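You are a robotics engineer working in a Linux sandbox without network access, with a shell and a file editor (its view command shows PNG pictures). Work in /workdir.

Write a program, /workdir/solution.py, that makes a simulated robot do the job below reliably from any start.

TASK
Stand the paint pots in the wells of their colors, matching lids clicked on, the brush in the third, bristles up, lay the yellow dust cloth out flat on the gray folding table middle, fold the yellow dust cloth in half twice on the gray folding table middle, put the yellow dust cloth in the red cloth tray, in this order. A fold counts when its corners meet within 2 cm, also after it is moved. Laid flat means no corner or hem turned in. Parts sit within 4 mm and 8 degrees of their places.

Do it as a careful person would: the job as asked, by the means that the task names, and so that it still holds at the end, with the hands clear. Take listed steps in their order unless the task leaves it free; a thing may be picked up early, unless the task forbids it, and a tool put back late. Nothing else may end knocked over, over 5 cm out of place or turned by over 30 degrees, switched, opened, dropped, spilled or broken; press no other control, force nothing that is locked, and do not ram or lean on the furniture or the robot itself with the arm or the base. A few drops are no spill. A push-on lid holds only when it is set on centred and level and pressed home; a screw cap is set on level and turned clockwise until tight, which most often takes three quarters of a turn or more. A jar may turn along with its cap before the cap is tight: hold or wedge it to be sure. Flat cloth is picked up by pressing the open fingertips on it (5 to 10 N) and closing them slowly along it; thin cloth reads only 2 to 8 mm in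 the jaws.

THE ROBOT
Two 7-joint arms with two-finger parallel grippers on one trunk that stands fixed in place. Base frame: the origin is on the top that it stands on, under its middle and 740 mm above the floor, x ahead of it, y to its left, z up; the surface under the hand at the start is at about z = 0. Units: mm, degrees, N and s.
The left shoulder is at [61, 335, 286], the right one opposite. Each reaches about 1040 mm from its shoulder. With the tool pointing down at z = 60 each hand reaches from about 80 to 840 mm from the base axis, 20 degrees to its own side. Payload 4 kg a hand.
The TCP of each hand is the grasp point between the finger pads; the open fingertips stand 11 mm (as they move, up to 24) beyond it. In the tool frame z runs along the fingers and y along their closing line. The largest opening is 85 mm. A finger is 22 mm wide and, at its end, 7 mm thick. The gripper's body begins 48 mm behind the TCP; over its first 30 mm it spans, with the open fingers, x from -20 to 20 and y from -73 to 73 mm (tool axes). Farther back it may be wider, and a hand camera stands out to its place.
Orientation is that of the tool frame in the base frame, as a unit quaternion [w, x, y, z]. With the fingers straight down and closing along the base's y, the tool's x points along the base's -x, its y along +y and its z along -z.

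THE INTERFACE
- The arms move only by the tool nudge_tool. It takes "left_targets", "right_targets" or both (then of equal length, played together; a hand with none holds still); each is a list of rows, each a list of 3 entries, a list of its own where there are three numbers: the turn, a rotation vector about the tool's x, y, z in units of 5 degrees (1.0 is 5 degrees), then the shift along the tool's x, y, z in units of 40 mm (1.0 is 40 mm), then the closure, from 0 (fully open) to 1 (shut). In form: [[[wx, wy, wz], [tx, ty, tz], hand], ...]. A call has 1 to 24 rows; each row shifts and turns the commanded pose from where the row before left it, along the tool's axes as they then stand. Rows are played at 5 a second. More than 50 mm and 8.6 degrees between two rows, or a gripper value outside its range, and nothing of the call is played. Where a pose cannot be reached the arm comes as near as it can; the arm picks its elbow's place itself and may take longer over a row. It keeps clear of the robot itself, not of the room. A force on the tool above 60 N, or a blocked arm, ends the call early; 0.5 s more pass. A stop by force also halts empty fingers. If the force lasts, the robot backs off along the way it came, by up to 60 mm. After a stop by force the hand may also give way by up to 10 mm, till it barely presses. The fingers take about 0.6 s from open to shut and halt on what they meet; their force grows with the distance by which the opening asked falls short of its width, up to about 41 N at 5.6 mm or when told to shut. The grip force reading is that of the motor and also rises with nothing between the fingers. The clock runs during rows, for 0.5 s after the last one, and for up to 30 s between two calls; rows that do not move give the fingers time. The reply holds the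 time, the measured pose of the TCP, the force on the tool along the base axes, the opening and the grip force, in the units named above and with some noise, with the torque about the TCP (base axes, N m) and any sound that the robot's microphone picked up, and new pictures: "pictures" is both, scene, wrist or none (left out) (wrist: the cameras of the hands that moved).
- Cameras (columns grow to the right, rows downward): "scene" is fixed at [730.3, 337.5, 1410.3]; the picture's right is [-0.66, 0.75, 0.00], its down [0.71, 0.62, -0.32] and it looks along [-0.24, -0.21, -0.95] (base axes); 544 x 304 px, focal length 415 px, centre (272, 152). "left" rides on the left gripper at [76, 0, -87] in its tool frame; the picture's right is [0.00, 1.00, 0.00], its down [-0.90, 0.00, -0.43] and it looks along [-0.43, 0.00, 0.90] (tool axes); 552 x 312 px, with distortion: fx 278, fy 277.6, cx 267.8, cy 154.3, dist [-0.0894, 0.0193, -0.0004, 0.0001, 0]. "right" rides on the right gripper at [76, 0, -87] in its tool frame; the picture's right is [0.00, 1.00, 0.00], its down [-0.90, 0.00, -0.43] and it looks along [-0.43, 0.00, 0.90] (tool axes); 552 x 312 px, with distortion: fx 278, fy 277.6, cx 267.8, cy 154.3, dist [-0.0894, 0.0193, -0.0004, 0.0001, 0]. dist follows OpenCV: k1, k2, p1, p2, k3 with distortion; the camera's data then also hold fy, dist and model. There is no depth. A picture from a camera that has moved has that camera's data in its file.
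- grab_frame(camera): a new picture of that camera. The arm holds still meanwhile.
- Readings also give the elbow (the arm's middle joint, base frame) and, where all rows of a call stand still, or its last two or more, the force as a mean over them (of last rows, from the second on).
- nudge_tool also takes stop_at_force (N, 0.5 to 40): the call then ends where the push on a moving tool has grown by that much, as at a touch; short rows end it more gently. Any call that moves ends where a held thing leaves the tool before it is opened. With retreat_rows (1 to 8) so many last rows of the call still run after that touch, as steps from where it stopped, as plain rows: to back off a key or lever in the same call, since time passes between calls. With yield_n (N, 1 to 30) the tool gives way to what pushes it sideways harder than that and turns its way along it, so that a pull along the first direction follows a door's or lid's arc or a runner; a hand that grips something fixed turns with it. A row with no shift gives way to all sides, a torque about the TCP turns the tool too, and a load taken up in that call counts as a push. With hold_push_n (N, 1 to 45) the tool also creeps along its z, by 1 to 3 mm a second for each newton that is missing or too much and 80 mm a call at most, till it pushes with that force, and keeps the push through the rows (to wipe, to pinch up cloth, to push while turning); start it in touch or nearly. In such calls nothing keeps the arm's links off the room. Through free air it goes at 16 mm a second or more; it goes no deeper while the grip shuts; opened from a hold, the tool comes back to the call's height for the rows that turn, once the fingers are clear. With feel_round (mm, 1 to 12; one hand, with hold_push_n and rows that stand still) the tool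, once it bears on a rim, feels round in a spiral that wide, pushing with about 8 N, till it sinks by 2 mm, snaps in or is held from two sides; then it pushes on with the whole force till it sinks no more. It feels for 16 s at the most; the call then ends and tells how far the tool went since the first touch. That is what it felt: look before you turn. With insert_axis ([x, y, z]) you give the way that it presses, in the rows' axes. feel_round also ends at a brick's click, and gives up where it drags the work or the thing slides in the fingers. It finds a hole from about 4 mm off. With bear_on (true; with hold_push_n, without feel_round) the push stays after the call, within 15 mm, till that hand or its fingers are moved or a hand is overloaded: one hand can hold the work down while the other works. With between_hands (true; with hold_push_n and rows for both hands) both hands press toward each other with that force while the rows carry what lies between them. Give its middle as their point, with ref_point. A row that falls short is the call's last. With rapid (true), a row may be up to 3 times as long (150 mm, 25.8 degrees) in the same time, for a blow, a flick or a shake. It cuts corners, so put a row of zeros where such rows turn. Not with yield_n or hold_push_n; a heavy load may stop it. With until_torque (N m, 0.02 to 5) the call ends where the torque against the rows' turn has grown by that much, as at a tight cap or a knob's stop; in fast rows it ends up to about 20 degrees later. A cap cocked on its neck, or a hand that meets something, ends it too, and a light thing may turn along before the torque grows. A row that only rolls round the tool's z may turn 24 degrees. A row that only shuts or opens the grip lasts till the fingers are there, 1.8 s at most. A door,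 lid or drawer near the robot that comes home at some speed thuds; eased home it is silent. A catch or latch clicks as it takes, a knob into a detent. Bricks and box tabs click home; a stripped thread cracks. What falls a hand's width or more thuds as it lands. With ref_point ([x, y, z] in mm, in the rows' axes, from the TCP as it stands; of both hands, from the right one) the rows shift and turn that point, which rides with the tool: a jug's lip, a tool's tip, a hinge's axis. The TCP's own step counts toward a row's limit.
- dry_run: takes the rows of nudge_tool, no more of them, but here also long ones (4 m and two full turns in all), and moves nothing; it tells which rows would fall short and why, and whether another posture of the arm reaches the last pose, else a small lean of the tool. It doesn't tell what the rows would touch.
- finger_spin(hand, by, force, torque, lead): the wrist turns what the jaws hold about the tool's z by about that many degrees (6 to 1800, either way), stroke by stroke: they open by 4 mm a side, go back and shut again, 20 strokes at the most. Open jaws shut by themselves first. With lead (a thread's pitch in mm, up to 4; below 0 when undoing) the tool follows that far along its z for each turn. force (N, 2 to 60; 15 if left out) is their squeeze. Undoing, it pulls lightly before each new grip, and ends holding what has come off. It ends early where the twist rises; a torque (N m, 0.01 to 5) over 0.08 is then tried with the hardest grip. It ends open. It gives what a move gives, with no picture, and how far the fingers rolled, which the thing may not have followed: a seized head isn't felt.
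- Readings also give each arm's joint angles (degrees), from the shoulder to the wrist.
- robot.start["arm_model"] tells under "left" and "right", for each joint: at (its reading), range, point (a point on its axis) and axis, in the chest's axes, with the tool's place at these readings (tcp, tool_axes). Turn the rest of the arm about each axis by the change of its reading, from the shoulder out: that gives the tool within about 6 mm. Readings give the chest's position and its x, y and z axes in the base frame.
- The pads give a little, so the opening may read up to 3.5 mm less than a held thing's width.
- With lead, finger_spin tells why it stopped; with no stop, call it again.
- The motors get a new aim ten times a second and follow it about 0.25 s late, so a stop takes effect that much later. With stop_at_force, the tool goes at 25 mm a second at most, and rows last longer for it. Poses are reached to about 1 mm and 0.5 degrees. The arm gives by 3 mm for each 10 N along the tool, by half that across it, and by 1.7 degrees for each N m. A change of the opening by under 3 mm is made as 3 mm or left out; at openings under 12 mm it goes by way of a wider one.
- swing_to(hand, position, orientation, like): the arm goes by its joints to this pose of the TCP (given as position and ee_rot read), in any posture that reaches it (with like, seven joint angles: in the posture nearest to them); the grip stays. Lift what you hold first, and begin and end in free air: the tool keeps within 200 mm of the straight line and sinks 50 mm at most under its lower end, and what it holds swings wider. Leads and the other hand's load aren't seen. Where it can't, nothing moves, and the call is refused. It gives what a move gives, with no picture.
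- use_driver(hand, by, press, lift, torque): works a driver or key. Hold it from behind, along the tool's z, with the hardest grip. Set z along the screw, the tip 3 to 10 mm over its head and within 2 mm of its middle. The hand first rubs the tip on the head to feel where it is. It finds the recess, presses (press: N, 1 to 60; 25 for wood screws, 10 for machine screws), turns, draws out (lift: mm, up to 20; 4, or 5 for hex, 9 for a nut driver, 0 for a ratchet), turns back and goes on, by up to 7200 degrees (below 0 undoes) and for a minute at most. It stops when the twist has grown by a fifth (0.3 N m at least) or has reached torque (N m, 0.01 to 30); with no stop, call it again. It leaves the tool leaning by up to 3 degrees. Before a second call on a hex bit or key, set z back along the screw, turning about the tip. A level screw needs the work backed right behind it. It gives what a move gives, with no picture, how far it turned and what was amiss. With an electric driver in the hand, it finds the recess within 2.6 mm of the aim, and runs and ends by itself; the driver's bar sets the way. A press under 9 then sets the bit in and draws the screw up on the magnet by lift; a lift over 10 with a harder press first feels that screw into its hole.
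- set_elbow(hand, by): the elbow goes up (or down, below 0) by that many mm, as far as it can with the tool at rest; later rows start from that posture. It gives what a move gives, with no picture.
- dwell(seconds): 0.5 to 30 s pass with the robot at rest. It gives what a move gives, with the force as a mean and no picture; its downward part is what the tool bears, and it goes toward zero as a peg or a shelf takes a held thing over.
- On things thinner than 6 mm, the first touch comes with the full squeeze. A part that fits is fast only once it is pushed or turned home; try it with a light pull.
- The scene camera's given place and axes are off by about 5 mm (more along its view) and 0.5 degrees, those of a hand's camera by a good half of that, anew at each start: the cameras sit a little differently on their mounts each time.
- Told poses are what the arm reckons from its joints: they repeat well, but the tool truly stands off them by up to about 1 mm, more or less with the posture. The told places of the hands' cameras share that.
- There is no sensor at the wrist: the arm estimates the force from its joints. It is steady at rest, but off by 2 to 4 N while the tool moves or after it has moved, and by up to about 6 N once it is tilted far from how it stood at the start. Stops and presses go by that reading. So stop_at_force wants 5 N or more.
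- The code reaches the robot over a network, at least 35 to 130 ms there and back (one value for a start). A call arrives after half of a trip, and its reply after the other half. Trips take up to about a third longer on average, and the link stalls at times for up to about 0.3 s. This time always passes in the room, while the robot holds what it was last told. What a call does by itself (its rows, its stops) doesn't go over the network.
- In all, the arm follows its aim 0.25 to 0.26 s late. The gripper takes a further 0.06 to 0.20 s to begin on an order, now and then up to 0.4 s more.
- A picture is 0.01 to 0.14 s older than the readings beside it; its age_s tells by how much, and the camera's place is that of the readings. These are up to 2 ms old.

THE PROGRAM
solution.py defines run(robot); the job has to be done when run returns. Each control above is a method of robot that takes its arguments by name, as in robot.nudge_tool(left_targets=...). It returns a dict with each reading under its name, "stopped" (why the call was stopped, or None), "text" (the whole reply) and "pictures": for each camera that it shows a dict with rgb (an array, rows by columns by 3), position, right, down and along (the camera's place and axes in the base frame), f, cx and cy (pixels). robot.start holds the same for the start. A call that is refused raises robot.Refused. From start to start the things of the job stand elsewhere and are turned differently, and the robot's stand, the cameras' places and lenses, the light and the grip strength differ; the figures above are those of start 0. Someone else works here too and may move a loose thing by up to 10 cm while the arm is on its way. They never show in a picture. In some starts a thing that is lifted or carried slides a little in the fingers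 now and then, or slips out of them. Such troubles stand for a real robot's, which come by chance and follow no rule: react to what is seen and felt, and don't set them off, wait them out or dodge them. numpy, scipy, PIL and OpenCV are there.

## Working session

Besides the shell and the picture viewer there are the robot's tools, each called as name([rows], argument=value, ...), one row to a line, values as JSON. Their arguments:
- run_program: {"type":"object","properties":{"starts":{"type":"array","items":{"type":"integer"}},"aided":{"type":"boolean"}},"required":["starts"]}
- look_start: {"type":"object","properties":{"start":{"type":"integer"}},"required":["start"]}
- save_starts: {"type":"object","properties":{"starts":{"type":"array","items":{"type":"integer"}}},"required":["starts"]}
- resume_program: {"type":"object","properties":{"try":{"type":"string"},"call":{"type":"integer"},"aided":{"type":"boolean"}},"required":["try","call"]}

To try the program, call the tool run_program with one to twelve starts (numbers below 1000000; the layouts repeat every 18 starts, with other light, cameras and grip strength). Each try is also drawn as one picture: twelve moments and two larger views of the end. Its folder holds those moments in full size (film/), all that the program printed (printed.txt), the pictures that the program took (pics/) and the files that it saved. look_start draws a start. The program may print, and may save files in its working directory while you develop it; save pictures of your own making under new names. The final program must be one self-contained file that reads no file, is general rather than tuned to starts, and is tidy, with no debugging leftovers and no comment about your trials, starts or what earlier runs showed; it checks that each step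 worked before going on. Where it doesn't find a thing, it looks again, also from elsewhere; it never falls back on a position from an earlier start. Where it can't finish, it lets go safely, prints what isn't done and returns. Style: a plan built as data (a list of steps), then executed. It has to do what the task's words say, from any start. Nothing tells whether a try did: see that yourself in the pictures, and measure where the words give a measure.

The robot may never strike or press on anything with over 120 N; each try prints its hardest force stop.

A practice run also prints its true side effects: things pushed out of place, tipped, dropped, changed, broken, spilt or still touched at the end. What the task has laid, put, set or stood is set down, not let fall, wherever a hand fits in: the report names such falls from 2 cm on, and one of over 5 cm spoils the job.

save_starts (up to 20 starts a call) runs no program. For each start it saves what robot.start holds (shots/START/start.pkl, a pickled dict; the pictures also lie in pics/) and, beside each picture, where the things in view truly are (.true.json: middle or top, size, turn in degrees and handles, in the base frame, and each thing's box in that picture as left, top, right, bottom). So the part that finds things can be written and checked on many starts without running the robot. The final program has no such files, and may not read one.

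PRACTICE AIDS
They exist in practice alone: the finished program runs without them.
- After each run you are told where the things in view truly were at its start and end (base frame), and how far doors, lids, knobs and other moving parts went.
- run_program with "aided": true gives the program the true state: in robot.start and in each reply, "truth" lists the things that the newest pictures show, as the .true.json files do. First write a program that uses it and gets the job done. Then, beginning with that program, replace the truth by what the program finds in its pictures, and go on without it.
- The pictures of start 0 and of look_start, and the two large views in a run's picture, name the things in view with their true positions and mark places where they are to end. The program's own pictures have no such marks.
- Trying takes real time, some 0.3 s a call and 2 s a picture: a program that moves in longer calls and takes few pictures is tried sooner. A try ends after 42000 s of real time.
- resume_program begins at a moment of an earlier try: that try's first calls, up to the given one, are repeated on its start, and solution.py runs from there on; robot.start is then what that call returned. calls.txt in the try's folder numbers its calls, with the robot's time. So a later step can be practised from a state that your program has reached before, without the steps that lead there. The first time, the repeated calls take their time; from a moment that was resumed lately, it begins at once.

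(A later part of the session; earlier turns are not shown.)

```bash
cd /workdir; which gcc cc g++ clang tcc as ld rustc go node java; python3 -c "import numba" ; python3 -c "import mujoco"; python3 -m pip list 2>/dev/null | head -40; python3 --version; nproc; free -g | head -2; cat src/dev.py
```

```text
Python 3.13.15
2
               total        used        free      shared  buff/cache   available
Mem:               3           0           3           0           0           3

# ---------------------------------------------------------------- DEV
import pickle, time, os, sys, traceback
np.set_printoptions(precision=1, suppress=True, linewidth=200)
_play, _swing = Body.play, Body.swing
START = int(os.getcwd().split('start')[-1].split('_')[0]) if 'start' in os.getcwd().split('/')[-1] else -1
def log(*a):
    with open('log.txt', 'a') as f: _print(*a, file=f)
_print = print
def print(*a):
    log('PRINT', *a); _print(*a)
def _state(self, h, want):
    log('    ', h.side[0], ' '.join(f'{v:.1f}' for v in h.pose), '| err', ' '.join(f'{v:.1f}' for v in (h.pose - want)[:4]), '| F', ' '.join(f'{v:.1f}' for v in h.force), '| T', ' '.join(f'{v:.2f}' for v in np.array(self.reply[h.side + '_ft_torque']) @ axes_of(h.pose)), '| q', *np.degrees(h.joints).round().astype(int))
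def _text(self):
    extra = [l for l in self.reply['text'].split('\n') if not l.startswith(('left', 'right', 'chest', 'clock', 'stopped', 'stops so'))]
    if extra: log('     TEXT', extra)
def _who(n=2):
    f, names = sys._getframe(n), []
    while f and len(names) < 3: names.append(f.f_code.co_name); f = f.f_back
    return '<'.join(names)
def _logged(self, path, **o):
    t = time.time(); want = dict(zip(path.hands, path.ends()))
    r = _play(self, path, **o)
    log(f"[{self.reply['clock']:.1f}] {_who()} rows {len(path.rows[path.hands[0]])-1} real {time.time()-t:.0f} {o or ''} {(r or '')[:110]}")
    for h in path.hands: _state(self, h, want[h])
    _text(self)
    return r
def _swung(self, hand, goal):
    t = time.time(); r = _swing(self, hand, goal)
    log(f"[{self.reply['clock']:.1f}] SWING real {time.time()-t:.0f} {r or ''}"); _state(self, hand, goal); _text(self)
    return r
_arrived = Body.arrived
def _elbowed(self, goals):
    q = {h: h.joints.copy() for h in goals}; t = self.reply['clock']; r = _arrived(self, goals)
    if t != self.reply['clock'] or not r: log(f"[{self.reply['clock']:.1f}] ELBOW", '' if r else 'ASTRAY', *[f'{h.side} {np.degrees(q[h]).round()} -> {np.degrees(h.joints).round()}' for h in goals])
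    return r
Body.play, Body.swing, Body.arrived = _logged, _swung, _elbowed
SHOTS = []
class Spy:
    """keeps every picture with the truth beside it"""
    def __init__(self, robot): self.r = robot; self.scene = None; self.tag = ''
    def __getattr__(self, n): return getattr(self.r, n)
    def grab_frame(self, camera):
        r = self.r.grab_frame(camera=camera); T = {t['name']: t for t in r.get('truth', [])}; sc = self.scene
        sh = dict(n=len(SHOTS), tag=self.tag or _who(3), camera=camera, pic=r['pictures'][camera], truth=T, opening={h.side: h.opening for h in sc.body.hands}, poses={h.side: h.pose.copy() for h in sc.body.hands},
                  mount=sc.mount.copy(), gray=sc.gray, pose=sc.hand.pose.copy(), clock=sc.body.reply['clock'])
        SHOTS.append(dict(truth=T, tag=sh['tag'])); self.tag = ''
        with open('shots.pk', 'ab') as f: pickle.dump(sh, f)
        c = T.get('yellow dust cloth')
        log('SHOT', sh['n'], sh['tag'], *(('CLOTH', np.array(c['own_corners']).astype(int).tolist(), 'open', c['lies_open'], 'top', c['top_z']) if c else ()))
        return r
def spied(robot):
    spy = Spy(robot); init = Scene.__init__
    def __init__(self, body): init(self, body); spy.scene = self
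    Scene.__init__ = __init__
    return spy
def last(name):
    return next((s['truth'][name] for s in SHOTS[::-1] if name in s['truth']), None)which: no gcc in (/usr/local/sbin:/usr/local/bin:/usr/sbin:/usr/bin:/sbin:/bin)
which: no cc in (/usr/local/sbin:/usr/local/bin:/usr/sbin:/usr/bin:/sbin:/bin)
which: no g++ in (/usr/local/sbin:/usr/local/bin:/usr/sbin:/usr/bin:/sbin:/bin)
which: no clang in (/usr/local/sbin:/usr/local/bin:/usr/sbin:/usr/bin:/sbin:/bin)
which: no tcc in (/usr/local/sbin:/usr/local/bin:/usr/sbin:/usr/bin:/sbin:/bin)
which: no as in (/usr/local/sbin:/usr/local/bin:/usr/sbin:/usr/bin:/sbin:/bin)
which: no ld in (/usr/local/sbin:/usr/local/bin:/usr/sbin:/usr/bin:/sbin:/bin)
which: no rustc in (/usr/local/sbin:/usr/local/bin:/usr/sbin:/usr/bin:/sbin:/bin)
which: no go in (/usr/local/sbin:/usr/local/bin:/usr/sbin:/usr/bin:/sbin:/bin)
which: no node in (/usr/local/sbin:/usr/local/bin:/usr/sbin:/usr/bin:/sbin:/bin)
which: no java in (/usr/local/sbin:/usr/local/bin:/usr/sbin:/usr/bin:/sbin:/bin)
Traceback (most recent call last):
  File "<string>", line 1, in <module>
    import numba
ModuleNotFoundError: No module named 'numba'
```

```bash
cd /workdir && cat src/c_sight.py | head -150; grep -n "class Scene" -A175 src/d_things.py src/e_parts.py | sed 's/^src\/[a-z_]*\.py.[0-9]*.//' | head -190
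```

```text
# ---------------------------------------------------------------- pictures
# A colour is three logarithms, taken against the table's own gray: brightness, red over green, blue over green.

PALETTE = {name: (np.array(mean), np.array(spread)) for name, (mean, spread) in {
    "table": ((-0.05, 0.0, 0.0), (0.4, 0.04, 0.04)),
    "white": ((0.2, 0.02, -0.02), (0.4, 0.06, 0.06)),
    "shadow": ((-0.7, 0.0, -0.08), (0.27, 0.3, 0.3)),
    "green": ((-0.35, -0.26, -0.22), (0.5, 0.09, 0.1)),
    "cream": ((0.25, 0.08, -0.15), (0.4, 0.05, 0.06)),
    "wood": ((-0.68, 0.31, -0.21), (0.35, 0.1, 0.09)),
    "handle": ((-0.15, 0.26, -0.48), (0.4, 0.09, 0.15)),
    "bristles": ((-0.85, 0.18, -0.18), (0.4, 0.07, 0.08)),
    "red": ((-0.6, 0.98, -0.25), (0.6, 0.28, 0.2)),
    "yellow": ((-0.4, 0.24, -1.3), (1.0, 0.12, 0.38))}.items()}


def likeness(colours, name):
    mean, spread = PALETTE[name]
    return np.exp(-0.25 * ((((colours - mean) / spread) ** 2).sum(-1)) ** 1.5 / 2)


def sample(image, pixels):
    """The picture's values at these columns and rows."""
    count = pixels.size // 2
    table = np.resize(np.float32(pixels), (count // 256 + 1, 256, 2))
    values = cv2.remap(image, table, None, cv2.INTER_LINEAR, borderMode=cv2.BORDER_CONSTANT)
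    return values.reshape((-1,) + image.shape[2:])[:count].reshape(pixels.shape[:-1] + image.shape[2:])


class View:
    """A picture of a hand's camera. The mount is how the camera is truly turned (degrees) and shifted."""

    def __init__(self, picture, opening, mount, gray):
        self.told_place = np.array(picture["position"], float)
        self.told_axes = Rotation.from_matrix(np.array([picture[axis] for axis in ("right", "down", "along")]).T).as_matrix()
        self.focal = np.array([picture["f"], picture.get("fy", picture["f"])])
        self.centre = np.array([picture["cx"], picture["cy"]])
        self.dist = np.array(picture.get("dist", np.zeros(5)), float)
        self.rgb = cv2.GaussianBlur(picture["rgb"].astype(np.float32), (0, 0), 0.7)
        self.mount(mount)
        self.balance(gray)
        self.clear = self.past_fingers(opening)

    def mount(self, mount):
        self.axes = self.told_axes @ Rotation.from_rotvec(mount[:3], degrees=True).as_matrix()
        self.place = self.told_place + self.told_axes @ mount[3:]

    def balance(self, gray):
        self.light = self.rgb / np.float32(gray)
        logs = np.log(self.light + 0.02)
        self.colours = np.dstack([logs[..., 1], logs[..., 0] - logs[..., 1], logs[..., 2] - logs[..., 1]])

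    def past_fingers(self, opening):
        """1 where neither the picture's border nor the camera's own hand is in the way."""
        clear = np.zeros(self.rgb.shape[:2], np.uint8)
        clear[2:-2, 2:-2] = 1
        tip, half = tip_reach(opening), opening / 2
        c, s = heading(CAMERA_TILT)
        boxes = (((14, half - 2.5, half + 11, tip + 3), (14, half - 2.5, half + 11, tip - 40)),
                 ((15, half + 4, half + 17, tip - 9), (17, half + 2, half + 22, tip - 42)),
                 ((19, half + 1, half + 23, tip - 42), (23, 0, half / 2 + 50, -70)))
        for side, box in itertools.product((-1, 1), boxes):
            points = np.array([(sign * x, side * y, z) for x, *ys, z in box for y in ys for sign in (-1, 1)])
            local = (points - CAMERA_PLACE) @ np.array([[0, 1, 0], [-c, 0, -s], [-s, 0, c]]).T
            cv2.fillConvexPoly(clear, cv2.convexHull(self.lens(local, 3.0).round().astype(np.int32)), 0)
        return clear.astype(np.float32)

    def lens(self, local, widest=1.7):
        k1, k2, p1, p2, k3 = self.dist
        flat = local[..., :2] / np.maximum(local[..., 2:], 1.0)
        x, y = flat[..., 0], flat[..., 1]
        r2 = np.minimum(x * x + y * y, widest)
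        gain = 1 + r2 * (k1 + r2 * (k2 + r2 * k3))
        bent = np.stack([x * gain + 2 * p1 * x * y + p2 * (r2 + 2 * x * x),
                         y * gain + 2 * p2 * x * y + p1 * (r2 + 2 * y * y)], -1)
        return np.clip(bent * self.focal + self.centre, -3000, 3000)

    def pixels(self, points):
        return self.lens((points - self.place) @ self.axes)

    def at(self, points):
        """The colours at these places, and whether they are in sight."""
        pixels = self.pixels(points)
        return sample(self.colours, pixels), sample(self.clear, pixels) > 0.99

    def plan(self, z, centre, reach, step):
        """The picture laid onto a level plane: the grid's places, their colours, and whether they are in sight."""
        line = np.arange(-reach, reach + step / 2, step)
        grid = np.stack(np.meshgrid(centre[0] + line, centre[1] + line, [z], indexing="ij"), -1)[:, :, 0]
        return grid[..., :2], *self.at(grid)

    def edges(self, points, inward, names, reach):
        """Looks for edges across an outline. Gives each point's pixel, the way across, and the edge strengths along it.

        An edge counts as far as the colour that is named lies on its inward side."""
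        pixels = self.pixels(points)
        normals = self.pixels(points + inward[:, 0]) - pixels
        tangents = self.pixels(points + inward[:, 1]) - pixels
        tangents /= np.maximum(np.linalg.norm(tangents, axis=1, keepdims=True), 1e-9)
        square = tangents[:, ::-1] * [-1, 1]
        normals = square * np.sign((square * normals).sum(1, keepdims=True))
        line = pixels[:, None] + normals[:, None] * np.arange(-reach - 1, reach + 3.1, 0.5)[:, None]
        light = sum(sample(self.light, line + tangents[:, None] * aside) for aside in (-1.5, 0, 1.5)) / 3
        step = light[:, 4:-4] - light[:, :-8]
        shade = step.mean(-1, keepdims=True)
        strength = np.sqrt(shade[..., 0] ** 2 + 4 * ((step - shade) ** 2).sum(-1))
        inside, clear = sample(self.colours, line[:, 7:-1]), sample(self.clear, line)
        for name in set(names) - {None}:
            named = np.array([other == name for other in names])
            strength[named] *= ndimage.maximum_filter1d(likeness(inside[named], name), 7, axis=1) ** 0.5
            if name == "white":
                strength[named] *= shade[named, :, 0] > 0
        return pixels, normals, strength * (clear[:, :-8] * clear[:, 8:] > 0.99)


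class Outline:
    """Points on a thing's edges, each with a step inward and a step along the edge, and the colour inside."""

    def __init__(self):
        self.points, self.steps, self.names = np.zeros((0, 3)), np.zeros((0, 2, 3)), []

    def add(self, points, inward, along, name):
        points = np.reshape(points, (-1, 3))
        steps = np.stack([np.broadcast_to(step, points.shape) for step in (inward, along)], 1)
        self.points, self.steps = np.vstack([self.points, points]), np.vstack([self.steps, steps])
        self.names += [name] * len(points)
        return self

    def arc(self, centre, radius, name, side, degrees=(0, 360), count=40):
        """The named colour lies outside (side is 1), inside (-1), above (2) or below (-2)."""
        angles = np.radians(degrees[0] + (np.arange(count) + 0.5) / count * (degrees[1] - degrees[0]))
        out = np.c_[np.cos(angles), np.sin(angles), 0 * angles]
        return self.add(centre + out * radius, out * side if abs(side) == 1 else (0, 0, side / 2),
                        np.cross((0, 0, 1), out), name)

    def line(self, a, b, inward, name, count):
        return self.add(np.linspace(a, b, count + 2)[1:-1], inward, unit(np.subtract(b, a)), name)

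    def placed(self, place):
        """The points and steps for a place: x, y, z, and a turn as a rotation vector in degrees."""
        turn = Rotation.from_rotvec(place[3:], degrees=True).as_matrix().T
        return self.points @ turn + place[:3], self.steps @ turn


def find_edges(view, outline, place, reach):
    """The nearest good edge for each point of the outline: its pixel, the way across it, and its weight."""
    pixels, normals, strength = view.edges(*outline.placed(place), outline.names, reach)
    offsets = np.linspace(-reach, reach, strength.shape[1])
class Scene:
    """What the left hand's camera has shown of the table and the things on it."""

    def __init__(self, body):
        self.body, self.hand = body, body.left
        self.mount, self.gray = np.zeros(6), None
        self.holder, self.tray = Holder(), Tray()
        self.parts = {part.name: part for part in (
            Pot("cream pot", "cream"), Pot("green pot", "green"), Lid("cream lid", "cream"), Lid("green lid", "green"),
            Brush("brush", "handle"))}
        self.seated, self.heap, self.middle = [], [], None
        body.things = self.blocks

    def blocks(self, without=()):
        things = [thing for thing in (self.holder, self.tray, *self.parts.values()) if thing not in without]
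        return [piece for thing in things if thing.xy is not None for piece in thing.blocks] + self.heap

    def shoot(self, hand=None):
        hand = hand or self.hand
        picture = self.body.robot.grab_frame(camera=hand.side)["pictures"][hand.side]
        view = View(picture, hand.opening, self.mount * (hand is self.hand), np.ones(3) if self.gray is None else self.gray)
        if self.gray is None:
            colours = view.plan(0, view.place, 150, 5)[1].reshape(-1, 3)
            shade, red, blue = np.median(colours, 0)
            self.gray = np.exp(shade + np.array([red, 0, blue]))
            view.balance(self.gray)
        return view

    def look(self, xy, height, yaw=None, tilt=CAMERA_TILT, ahead=0.0):
        """A picture from above with this place so far ahead of its middle, taken in an easy pose near the one asked for."""
        hand = self.hand
        yaw = hand.outward(xy) / 2 if yaw is None else yaw
        options = np.array(list(itertools.product((0, -25, 25, -50, 50, -80, 80), (0, -8, 8, -16, 16, -24), (0, -40))))
        poses = np.array([view_pose(xy[:2] - heading(yaw + turn) * ahead, height + lower, yaw + turn, tilt + more)
                          for turn, more, lower in options])
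        costs = self.body.rate({hand: poses[:, None]}) + ((options / [50, 12, 40]) ** 2).sum(1)
        self.body.travel({hand: poses[np.argmin(costs)]})
        self.body.play(Path(hand).wait(1))
        return self.shoot()

    def follow_holder(self, view):
        seen = self.holder.find(view)
        for part in self.seated if seen else ():
            part.xy = self.holder.well(part.colour)
        return seen

    def assign(self, parts, views, near, reach, foot=0.0):
        """Seeks these parts round a place, no two of them on one spot; gives those that were found."""
        grid = np.mgrid[-reach:reach:4.0, -reach:reach:4.0].reshape(2, -1).T + near[:2]
        taken = [piece for thing in (self.holder, *self.parts.values()) if thing not in parts and thing.xy is not None
                 and not (foot and thing is self.holder) for piece in thing.blocks]
        grid = grid[plan_gap(grid, np.array(taken)).min(1) > 6] if taken else grid
        options = [[(score, xy) for score, xy in sightings(part, views, grid, foot) if score > part.LEAST_MATCH]
                   + [(0.0, None)] for part in parts]

        def worth(choice):
            places = [xy for _, xy in choice if xy is not None]
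            return sum(score for score, _ in choice) - any(apart(a, b) < 32 for a, b in itertools.combinations(places, 2))

        found = []
        for part, (_, xy) in zip(parts, max(itertools.product(*options), key=worth)):
            if xy is not None:
                part.xy, part.foot = xy, foot
                found.append(part)
        return found

    def mark_heap(self, views):
        """Notes where the crumpled cloth lies, to keep clear of it."""
        cells = np.zeros((0, 2))
        for view in views:
            grid, colours, seen = view.plan(10, (320, 80), 360, 6)
            cells = np.vstack([cells, grid[opened((likeness(colours, "yellow") > 0.4) & seen, 1)]])
        spots, counts = np.unique(np.round(cells / 45) * 45, axis=0, return_counts=True)
        self.heap = [block(xy, xy, 20, 35) for xy in spots[counts > 30]]

    def survey(self):
        """Finds the table's edges and all that stands on it, and learns how the camera sits."""
        body, parts = self.body, list(self.parts.values())
        body.travel({self.hand: view_pose(*SURVEY[0]), body.right: body.rest_pose(body.right)})
        views, calibrated = [], False
        for count, spot in enumerate(SURVEY + FURTHER, 1):
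            views.append(self.look(*spot))
            for box in (self.holder, self.tray):
                if box.xy is None or apart(box.xy, views[-1].place) < 200:
                    box.find(views[-1], views[-1].place, 400)
            if count < len(SURVEY) or self.holder.xy is None:
                continue
            if not calibrated:
                calibrated = self.calibrate()
                for view in views:
                    view.mount(self.mount)
            edges = table_edge(views, 0, (100, 480)), table_edge(views, 1, (280, 680))
            if len(self.assign(parts, views, np.array([520, 200]), 420)) == len(parts) and None not in edges \
                    and self.tray.xy is not None:
                break
        if self.holder.xy is None or None in edges:
            raise Trouble("the pot holder or the table's edges were not found")
        self.middle = np.array(edges) - HALF_TABLE
        body.table = table_top(edges[1])
        self.mark_heap(views)

    def calibrate(self):
        """Learns how the camera sits from pictures of the holder from four sides."""
        views = []
        for yaw, height, tilt in ((-100, 250, 20), (-10, 240, 25), (80, 250, 20), (10, 250, 5)):
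            views.append(self.look(self.holder.xy, height, yaw, tilt))
            self.holder.find(views[-1])
        mount, miss = self.holder.calibrate(views)
        if miss < 1.5:
            self.mount = mount
            views[-1].mount(mount)
            self.holder.find(views[-1])
        return miss < 1.5

    def fallen(self, part, view):
        """How a part lies, if this picture and two closer ones show that it has fallen over; else None."""
        grid, colours, seen = view.plan(part.WIDTH, view.place, 400, 6)
        spots = grid[(likeness(colours, part.colour) > 0.4) & seen][:1500]
        for other in self.parts.values():
            if other is not part and other.xy is not None:
                spots = spots[np.linalg.norm(spots - other.xy, axis=1) > other.WIDTH / 2 + 8]
        if not part.STRIPES or not len(spots):
            return None
        heights = part.WIDTH / 2 + self.holder.TOP * 0.8 * (plan_gap(spots, np.array(self.holder.blocks)).min(1) < 0)
        lie, score = best_lie(part, [view], np.array([(*xy, z, course, 0) for xy, z in zip(spots, heights) for course in range(0, 360, 20)]))
        if score < 0.66:
            return None
        yaw = min(self.hand.yaws(lie, lie[3]), key=lambda yaw: abs(yaw - self.hand.outward(lie)))
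        views = [self.look(lie, 230, yaw, tilt, ahead=20) for tilt in (CAMERA_TILT + 8, -4)]
        lie, score = max((best_lie(part, views, np.array([lie + (0, 0, 0, turn, 0)])) for turn in (0, 180)), key=lambda found: found[1])
        return lie if score > 0.64 else None

    def seek(self, part):
        """Looks for a loose part where it was last known, and then all over the table. If it has fallen over, gives how it lies."""
        for spot in (((part.xy, 330),) if part.xy is not None else ()) + SURVEY + FURTHER:
            view = self.look(*spot)
            if apart(view.place, self.holder.xy) < 160:
                self.follow_holder(view)
            lie = self.fallen(part, view)
            if lie is not None:
                return lie
            loose = [other for other in self.parts.values() if other not in self.seated
                     and (other is part or other.xy is not None and apart(other.xy, view.place) < 200)]
            for foot in (0.0, self.holder.TOP):
                near, reach = (self.holder.xy, 100) if foot else (view.place, 400)
                if part in self.assign([part] if foot else loose, [view], near, reach, foot):
                    return None
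        raise Trouble(f"the {part.name} was not found")


# ---------------------------------------------------------------- handling pots, lids and the brush

class PartHandler:
    """The left hand's work with things that stand."""

    def __init__(self, scene):
        self.scene, self.body, self.hand = scene, scene.body, scene.hand
        self.grasp = None                                   # the held part's foot and axis, in the tool's axes

    @staticmethod
    def held_at(part, xy, foot, yaw, lean, room=0.0):
        """The hand's pose when the part stands so in its fingers, which are open by some room."""
        p = tip_pose(xy, foot + part.GRIP + 11 * math.sin(math.radians(abs(lean))), yaw, heading(yaw) * lean, part.WIDTH)
        return moved(p, heading(yaw) * math.tan(math.radians(lean)) * min(12.0, (part.HEIGHT - part.GRIP) / 2),
                     opening=min(FULL_OPEN, part.WIDTH + room))

    def seat(self, part):
        """Where a part belongs: the place, the height of the rim that it has to pass, and that of its underside."""
        holder = self.scene.holder
        if isinstance(part, Lid):
            return self.pot_of(part).xy, holder.FLOOR + Pot.HEIGHT, holder.FLOOR + Pot.HEIGHT - Lid.DEPTH
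        return holder.well(part.colour), holder.TOP, holder.FLOOR

    def pot_of(self, lid):
        return self.scene.parts[f"{lid.colour} pot"]
```

```bash
cd /workdir && sed -n 1,75p src/b_plan.py | tail -n +48; grep -n "def block\b" -A70 src/b_plan.py | sed 's/^[0-9]*.//' | head -75; grep -n "HALF_TABLE" src/*.py | head -5; cat fake.py t_fake.py /tmp/t_dev.py
```

```text
def gap_between(a, a_radii, b, b_radii):
    """The least gap between two sets of balls, over all leading axes."""
    square = (a ** 2).sum(-1)[..., :, None] + (b ** 2).sum(-1)[..., None, :] - 2 * a @ np.swapaxes(b, -1, -2)
    return (np.sqrt(np.maximum(square, 0)) - a_radii[:, None] - b_radii).min((-1, -2))


def block(a, b, radius, height):
    """Something that stands on the table: a line in the plane, a radius round it, and its height."""
    return np.array([a[0], a[1], b[0], b[1], radius, height], float)


def table_top(left_edge):
    return block((-1e4, left_edge - 1e5), (1e4, left_edge - 1e5), 1e5, 0)


def plan_gap(xy, blocks):
    """How far each point lies from each block's outline, seen from above."""
    start, line = blocks[:, :2], blocks[:, 2:4] - blocks[:, :2]
    offset = np.asarray(xy)[..., None, :2] - start
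    along = np.clip((offset * line).sum(-1) / np.maximum((line ** 2).sum(-1), 1e-9), 0, 1)
    return np.linalg.norm(offset - along[..., None] * line, axis=-1) - blocks[:, 4]


def block_gap(balls, radii, blocks):
    if not len(blocks):
        return np.full(balls.shape[:-2], 1e3)
    blocks = np.array(blocks)
def block(a, b, radius, height):
    """Something that stands on the table: a line in the plane, a radius round it, and its height."""
    return np.array([a[0], a[1], b[0], b[1], radius, height], float)


def table_top(left_edge):
    return block((-1e4, left_edge - 1e5), (1e4, left_edge - 1e5), 1e5, 0)


def plan_gap(xy, blocks):
    """How far each point lies from each block's outline, seen from above."""
    start, line = blocks[:, :2], blocks[:, 2:4] - blocks[:, :2]
    offset = np.asarray(xy)[..., None, :2] - start
    along = np.clip((offset * line).sum(-1) / np.maximum((line ** 2).sum(-1), 1e-9), 0, 1)
    return np.linalg.norm(offset - along[..., None] * line, axis=-1) - blocks[:, 4]


def block_gap(balls, radii, blocks):
    if not len(blocks):
        return np.full(balls.shape[:-2], 1e3)
    blocks = np.array(blocks)
    side, above = plan_gap(balls, blocks), balls[..., 2, None] - blocks[:, 5]
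    gap = np.hypot(np.maximum(side, 0), np.maximum(above, 0)) + np.minimum(np.maximum(side, above), 0)
    return (gap - radii[:, None]).min((-1, -2))


def squeeze(margin, hard, easy):
    """A cost that is nothing with an easy margin, 1 at the hard limit and forbidding beyond it."""
    short = np.maximum(easy - margin, 0) / (easy - hard)
    return np.where(margin < hard, FORBIDDEN * short, short ** 2)


def tightest(margins, hard, easy, leaving=False):
    """The cost of the least margin along the second axis. A way may leave a place that is too tight."""
    return squeeze(margins.min(1) + leaving * np.maximum(hard + 3 - margins[:, 0], 0), hard, easy)


LEANS = np.array([[(x, y) for y in range(-40, 41, 8)] for x in range(-32, 33, 8)], float)


def lean_strains(hand, tips, leans):
    """How hard it comes to the arm to have its fingertips at each place with each of that place's leans."""
    angle = np.radians(np.linalg.norm(leans, axis=-1, keepdims=True))
    back = np.concatenate([-np.radians(leans) * np.sinc(angle / np.pi), np.cos(angle)], -1)
    arm = tips[:, None, None] + back * (WRIST_TO_TCP + 24) - hand.model.shoulder
    span, aside = np.linalg.norm(arm, axis=-1), np.linalg.norm(arm[..., :2], axis=-1)
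    trunk = gap_between(tips[:, None, None, None] + back[..., None, :] * np.array([[110.0], [220.0], [330.0]]),
                        np.full(3, 52.0), TRUNK_BALLS[:9, :3], TRUNK_BALLS[:9, 3])
    return sum((np.maximum(short, 0) / scale) ** 2 for short, scale in (
        (280 - span, 14), (span - 695, 14), (190 - aside, 40), (35 - trunk, 12), (angle[..., 0] - 0.72, 0.03)))


def easy_leans(tips, wishes):
    """For each hand and place of its fingertips, a lean near the wished one that keeps the arm at ease.

    Hands that are near each other splay apart, and lean alike along the line between them."""
    first, last = (tips[hand][:, :2] for hand in (list(tips)[0], list(tips)[-1]))
    span = np.linalg.norm(last - first, axis=1)[:, None, None, None]
    line = np.where(span > 1, (last - first)[:, None, None] / np.maximum(span, 1), [1.0, 0.0])
    grid = LEANS[..., :1] * line + LEANS[..., 1:] * line[..., ::-1] * [-1, 1]
    costs, splays = {}, {}
    for hand, side in zip(tips, (1, -1)):
        splays[hand] = line * side * np.clip((160 - span) / 6, 0, 12) * (span > 1)
        costs[hand] = lean_strains(hand, tips[hand], grid + splays[hand]) \
            + ((grid - wishes[:, None, None]) ** 2).sum(-1) / 15 ** 2
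    shared = sum(cost.min(2, keepdims=True) for cost in costs.values())
    leans = {}
    for hand, cost in costs.items():
        cost = np.where(span[..., 0] < 200, cost - cost.min(2, keepdims=True) + shared, cost)
        weight = np.exp(-4 * (cost - cost.min((1, 2), keepdims=True)))[..., None]
        leans[hand] = (weight * grid).sum((1, 2)) / weight.sum((1, 2)) + splays[hand][:, 0, 0]
src/e_parts.py:8:HALF_TABLE = np.array([540.0, 450.0])
src/e_parts.py:108:        self.middle = np.array(edges) - HALF_TABLE
src/h_work.py:279:        edge, shape = self.scene.middle[1] + HALF_TABLE[1], self.corners - self.corners[3]
src/h_work.py:295:        facing, edge = bearing(outward), self.scene.middle[1] + HALF_TABLE[1]
"""A kinematic stand-in for the robot, to check plans offline."""
import pickle,numpy as np
from scipy.spatial.transform import Rotation
class Fake:
    class Refused(Exception): pass
    def __init__(s,n,M,truth=None):
        import glob,json
        s.start=pickle.load(open(f'/workdir/shots/{n%18}/start.pkl','rb')); s.M=M
        T={}
        for f in glob.glob(f'/workdir/shots/{n%18}/**/*.true.json',recursive=True):
            d=json.load(open(f)); d=d if isinstance(d,list) else d.get('things',d)
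            for t in d: T[t['name']]=t
        s.T=T; s.start['truth']=list(T.values()); s.r=dict(s.start); s.r['text']=''; s.r['stopped']=None; s.r['clock']=0.
        s.h={k:M['Hand'](k,s.start) for k in('left','right')}
        s.st={k:[h.pose[:3].copy(),M['axes_of'](h.pose),h.joints.copy(),85.] for k,h in s.h.items()}
    def out(s):
        for k,(p,R,q,w) in s.st.items():
            t,A,_,_=s.h[k].model.forward(q[None]); x,y,z,ww=Rotation.from_matrix(A[0]).as_quat()
            s.r.update({k+'_position':t[0],k+'_ee_rot':[ww,x,y,z],k+'_joint angles':np.degrees(q),k+'_gripper_width':max(w,3.5)})
        return dict(s.r)
    def nudge_tool(s,left_targets=None,right_targets=None,**o):
        for k,rows in(('left',left_targets),('right',right_targets)):
            if rows is None: continue
            assert 1<=len(rows)<=24
            p,R,q,w=s.st[k]
            for a,t,c in rows:
                assert np.linalg.norm(a)*5<=8.6 and np.linalg.norm(t)*40<=50,(a,t)
                p=p+R@np.array(t)*40; R=R@Rotation.from_rotvec(np.array(a)*5,degrees=True).as_matrix(); w=85*(1-c)
                q=s.h[k].model.follow(q[None],s.M['pose_of'](p,R,0,w)[None],12)[0][0]
            s.st[k]=[p,R,q,w]
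        s.r['clock']+=len(left_targets or right_targets)*.2+.6
        return s.out()
    def _up(s,k):
        p,R,q,w=s.st[k]; s.h[k].read(s.out()); m=s.h[k].model; P=s.h[k].pose[None]; q=q[None].copy(); s.raises=getattr(s,'raises',0)+1
        for i in range(200):
            tcp,_,pts,ax=m.forward(q); J=np.concatenate([np.cross(ax,tcp[:,None]-pts),200*ax],2)[0].T; n=np.linalg.svd(J)[2][-1]
            z=lambda q:m.forward(q)[2][0,3,2]; best=max((m.follow(q+d*n*.03,P,3)[0] for d in(1,-1)),key=z)
            if z(best)<z(q)+.01 or np.any(np.abs(np.degrees(best[0]))>m.limits[:,1]): break
            q=best
        s.st[k][2]=q[0]
    def set_elbow(s,hand,by): s._up(hand); s.r['clock']+=2; return s.out()
    def swing_to(s,hand,position,orientation,like):
        w,x,y,z=orientation; s.st[hand][:3]=np.array(position),Rotation.from_quat([x,y,z,w]).as_matrix(),np.radians(like); s.r['clock']+=6; return s.out()
    def grab_frame(s,camera): return dict(pictures=s.start['pictures'],truth=list(s.T.values()),text='')
import sys,os,time,pickle
os.environ['OMP_NUM_THREADS']='1'
import lib,numpy as np,cv2
from fake import Fake
src=open('solution.py').read()
HV={}
for L,items in pickle.load(open('heaps.pk','rb')).items():
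    v=lib.View.__new__(lib.View); v.__dict__=items[0][1]; HV[L]=v
for n in map(int,sys.argv[1:]):
    M={}; exec(src,M); globals().update({k:v for k,v in M.items() if k in 'Body Scene ClothWork ClothHandler rectangle spun Trouble table_top Sheet Corner bearing unit tip_of apart'.split()})
    r=Fake(n,M); b=Body(r); sc=Scene(b); T=r.T; hc=np.array(T['pot holder']['centre'][:2]); sc.middle=hc-(400,34); b.table=table_top(sc.middle[1]+450)
    sc.holder.xy=hc; sc.tray.xy=np.array(T['red cloth tray']['centre'][:2]); sc.tray.yaw=T['red cloth tray']['yaw']; sc.tray.find=lambda *a:True
    for p in sc.parts.values(): p.xy=sc.holder.well(p.colour); p.foot=47 if 'lid' in p.name else 5
    st=dict(poly=None,lays=0,t=time.time()); hv=HV.get(n%18); C=np.array(T['yellow dust cloth']['own_corners'])[:,:2]; LAYS=int(os.environ.get('LAYS',1))
    if hv is None: st['poly']=C
    class V:
        def plan(s,z,centre,reach,step):
            if st['poly'] is None: return hv.plan(z,centre,reach,step)
            line=np.arange(-reach,reach+.5); g=np.stack(np.meshgrid(centre[0]+line,centre[1]+line,indexing='ij'),-1); m=np.zeros(g.shape[:2],'u1')
            cv2.fillPoly(m,[np.round(st['poly']-g[0,0])[:,::-1].astype('i4')],1)
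            return g,(m[...,None]*np.array([0,.24,-1.3])).astype('f4'),np.ones(m.shape,bool)
    sc.shoot=V
    W=ClothWork(sc); H=W.handler; glide,drag,pinch,tf=H.glide,H.drag,H.pinch,W.tray_flight; out=[]
    def _glide(p):
        glide(p); Q=p.shape; h=p.hold
        if h.body is None: st['poly']=rectangle(Q.mean(0),p.course,h.length+4,h.width+(3 if h.width>200 else 0))
        elif len(h.grips)==2:
            w=272 if h.width<300 else 332; P=rectangle(Q.mean(0),p.course,604-w,w); st['lays']+=1
            if st['lays']<LAYS or h.span<235: P=np.vstack([P[0]+(P[3]-P[0])*.1,P[0]+(P[1]-P[0])*.15,P[1:]])
            st['poly']=P
        else: st['poly']=np.array([(Q[0]+Q[1])/2,Q[0]*.4+Q[3]*.6,(Q[2]+Q[3])/2,Q[1]*.6+Q[2]*.4])
    def _pinch(p,force):
        hold=p.hold; k='fold' if hold.body is None else f'{len(hold.grips)}c s{hold.span:.0f}'
        at=''.join(f' {np.argmin(d)}@{d.min():.0f}' for g in hold.grips for d in [np.linalg.norm(C-g.xy,axis=1)]) if st['poly'] is None else ''
        out.append(f"{k}{at}: {p.cost:.0f} at {p.shape.mean(0).round().astype(int)} c{p.course:.0f} o{H.outside(p.shape):.2f} {time.time()-st['t']:.0f}s"); st['t']=time.time()
        pinch(p,force); return np.array([5.,5.] if force>12 else [2.5]*len(hold.grips))
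    W.wings=lambda fl: np.full((2,2,2),100.)
    def _drag(c,g): drag(c,g); st['poly']=g
    def _tf():
        k,o=tf(); st['poly']=rectangle(sc.tray.xy,sc.tray.yaw,168,139); out.append(f'tray:{b.rate({b.left:k[None]})[0]:.0f}'); return k,o
    H.glide,H.pinch,H.drag,W.tray_flight=_glide,_pinch,_drag,_tf
    sw=r.swing_to
    def _sw(**k):
        f=sys._getframe(2); names=[]; g=f.f_locals.get('goals'); hs=f.f_locals['self'].hands
        while f and len(names)<5: names.append(f.f_code.co_name); f=f.f_back
        out.append('SWING'+(f"\n {k['hand']} {names[2:]} from {[(h.aim[:6].round().astype(int).tolist(),np.degrees(h.joints).round().astype(int).tolist()) for h in hs]} to {[(h.side,p[:6].round().astype(int).tolist()) for h,p in g.items()]}\n" if os.environ.get('V') else '')); return sw(**k)
    r.swing_to=_sw; pat=H.pat
    def _pat(*a,**k):
        t=r.r['clock']; pat(*a,**k)
        if t==r.r['clock']: out.append('NOPAT')
        elif len(a[0]) not in (10,6,1): out.append('split')
    H.pat=_pat
    try:
        seq=dict(h=(W.lay_flat,W.fold_once,W.lay_flat,W.fold_once),q=(W.lay_flat,W.fold_once,W.fold_again,W.lay_flat),t=(W.lay_flat,W.fold_once,W.fold_again,W.stow,W.lay_flat))
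        for f in seq.get(os.environ.get('SEQ'),(W.lay_flat,W.fold_once,W.press_crease,W.fold_again,W.stow)): f()
    except M['Trouble'] as t: out.append(f'TROUBLE {t}')
    print(n,'' if hv else '(true)',sc.middle.astype(int),round(r.r['clock']),'s |',' | '.join(out),flush=True)
import sys,os
sys.path.insert(0,'/workdir')
src=open('/workdir/t_fake.py').read().replace("src=open('solution.py').read()","src=open('solution.py').read()").replace("b=Body(r);","os.chdir('/tmp/fk'); b=Body(M['spied'](r));").replace("sc.shoot=V","sc.shoot=lambda:(b.robot.grab_frame('left'),V())[1]")
os.makedirs('/tmp/fk',exist_ok=True)
exec(src)
```

```bash
cd /workdir; ls; wc -l src/*; cat build.sh
```

```text
build.sh
close.py
data.pk
ev.sh
ev2.sh
ev3.sh
fake.py
halves.pk
heaps.pk
lays.pk
lib.py
log.txt
mont.py
mounts013.pkl
off.py
old
pics
raw.py
runs
shots
show.py
solution.py
src
start0
t_box.py
t_corn.py
t_corner.py
t_cz.py
t_data.py
t_exp.py
t_f1.py
t_f1p.py
t_f2.py
t_f2b.py
t_f3.py
t_f4.py
t_f5.py
t_f6.py
t_f7.py
t_f8.py
t_f9.py
t_fake.py
t_fall.py
t_fall2.py
t_fall3.py
t_first.py
t_fit.py
t_flat.py
t_flip.py
t_gap.py
t_h.py
t_half.py
t_heap.py
t_heaps.py
t_hems.py
t_hh.py
t_hv.py
t_k.py
t_l2.py
t_lays.py
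t_o.py
t_p2.py
t_p3.py
t_post.py
t_read.py
t_seek.py
t_seq.py
t_shots.py
t_sides.py
t_stroke.py
t_swivel.py
t_taut.py
t_tens.py
t_time.py
t_tips.py
t_tips2.py
t_top.py
t_up.py
t_wing.py
t_x.py
t_zoom.py
tips.pk
v
   278 src/a_core.py
   382 src/b_plan.py
   184 src/c_sight.py
   320 src/d_things.py
    58 src/dev.py
    77 src/dev2.py
   429 src/e_parts.py
   170 src/f_sheet.py
   419 src/g_cloth.py
   336 src/h_work.py
    65 src/i_main.py
    94 src/x1.py
   126 src/x10.py
    83 src/x11.py
     9 src/x12.py
     4 src/x13.py
    38 src/x14.py
    77 src/x2.py
   127 src/x3.py
    85 src/x4.py
   135 src/x5.py
   183 src/x6.py
    17 src/x7.py
     5 src/x8.py
   127 src/x9.py
  3828 total
#!/bin/bash
# usage: build.sh [extra files...]
cd /workdir; cat src/[a-z]_*.py "$@" > solution.py; python3 -c "import ast;ast.parse(open('solution.py').read())"
```

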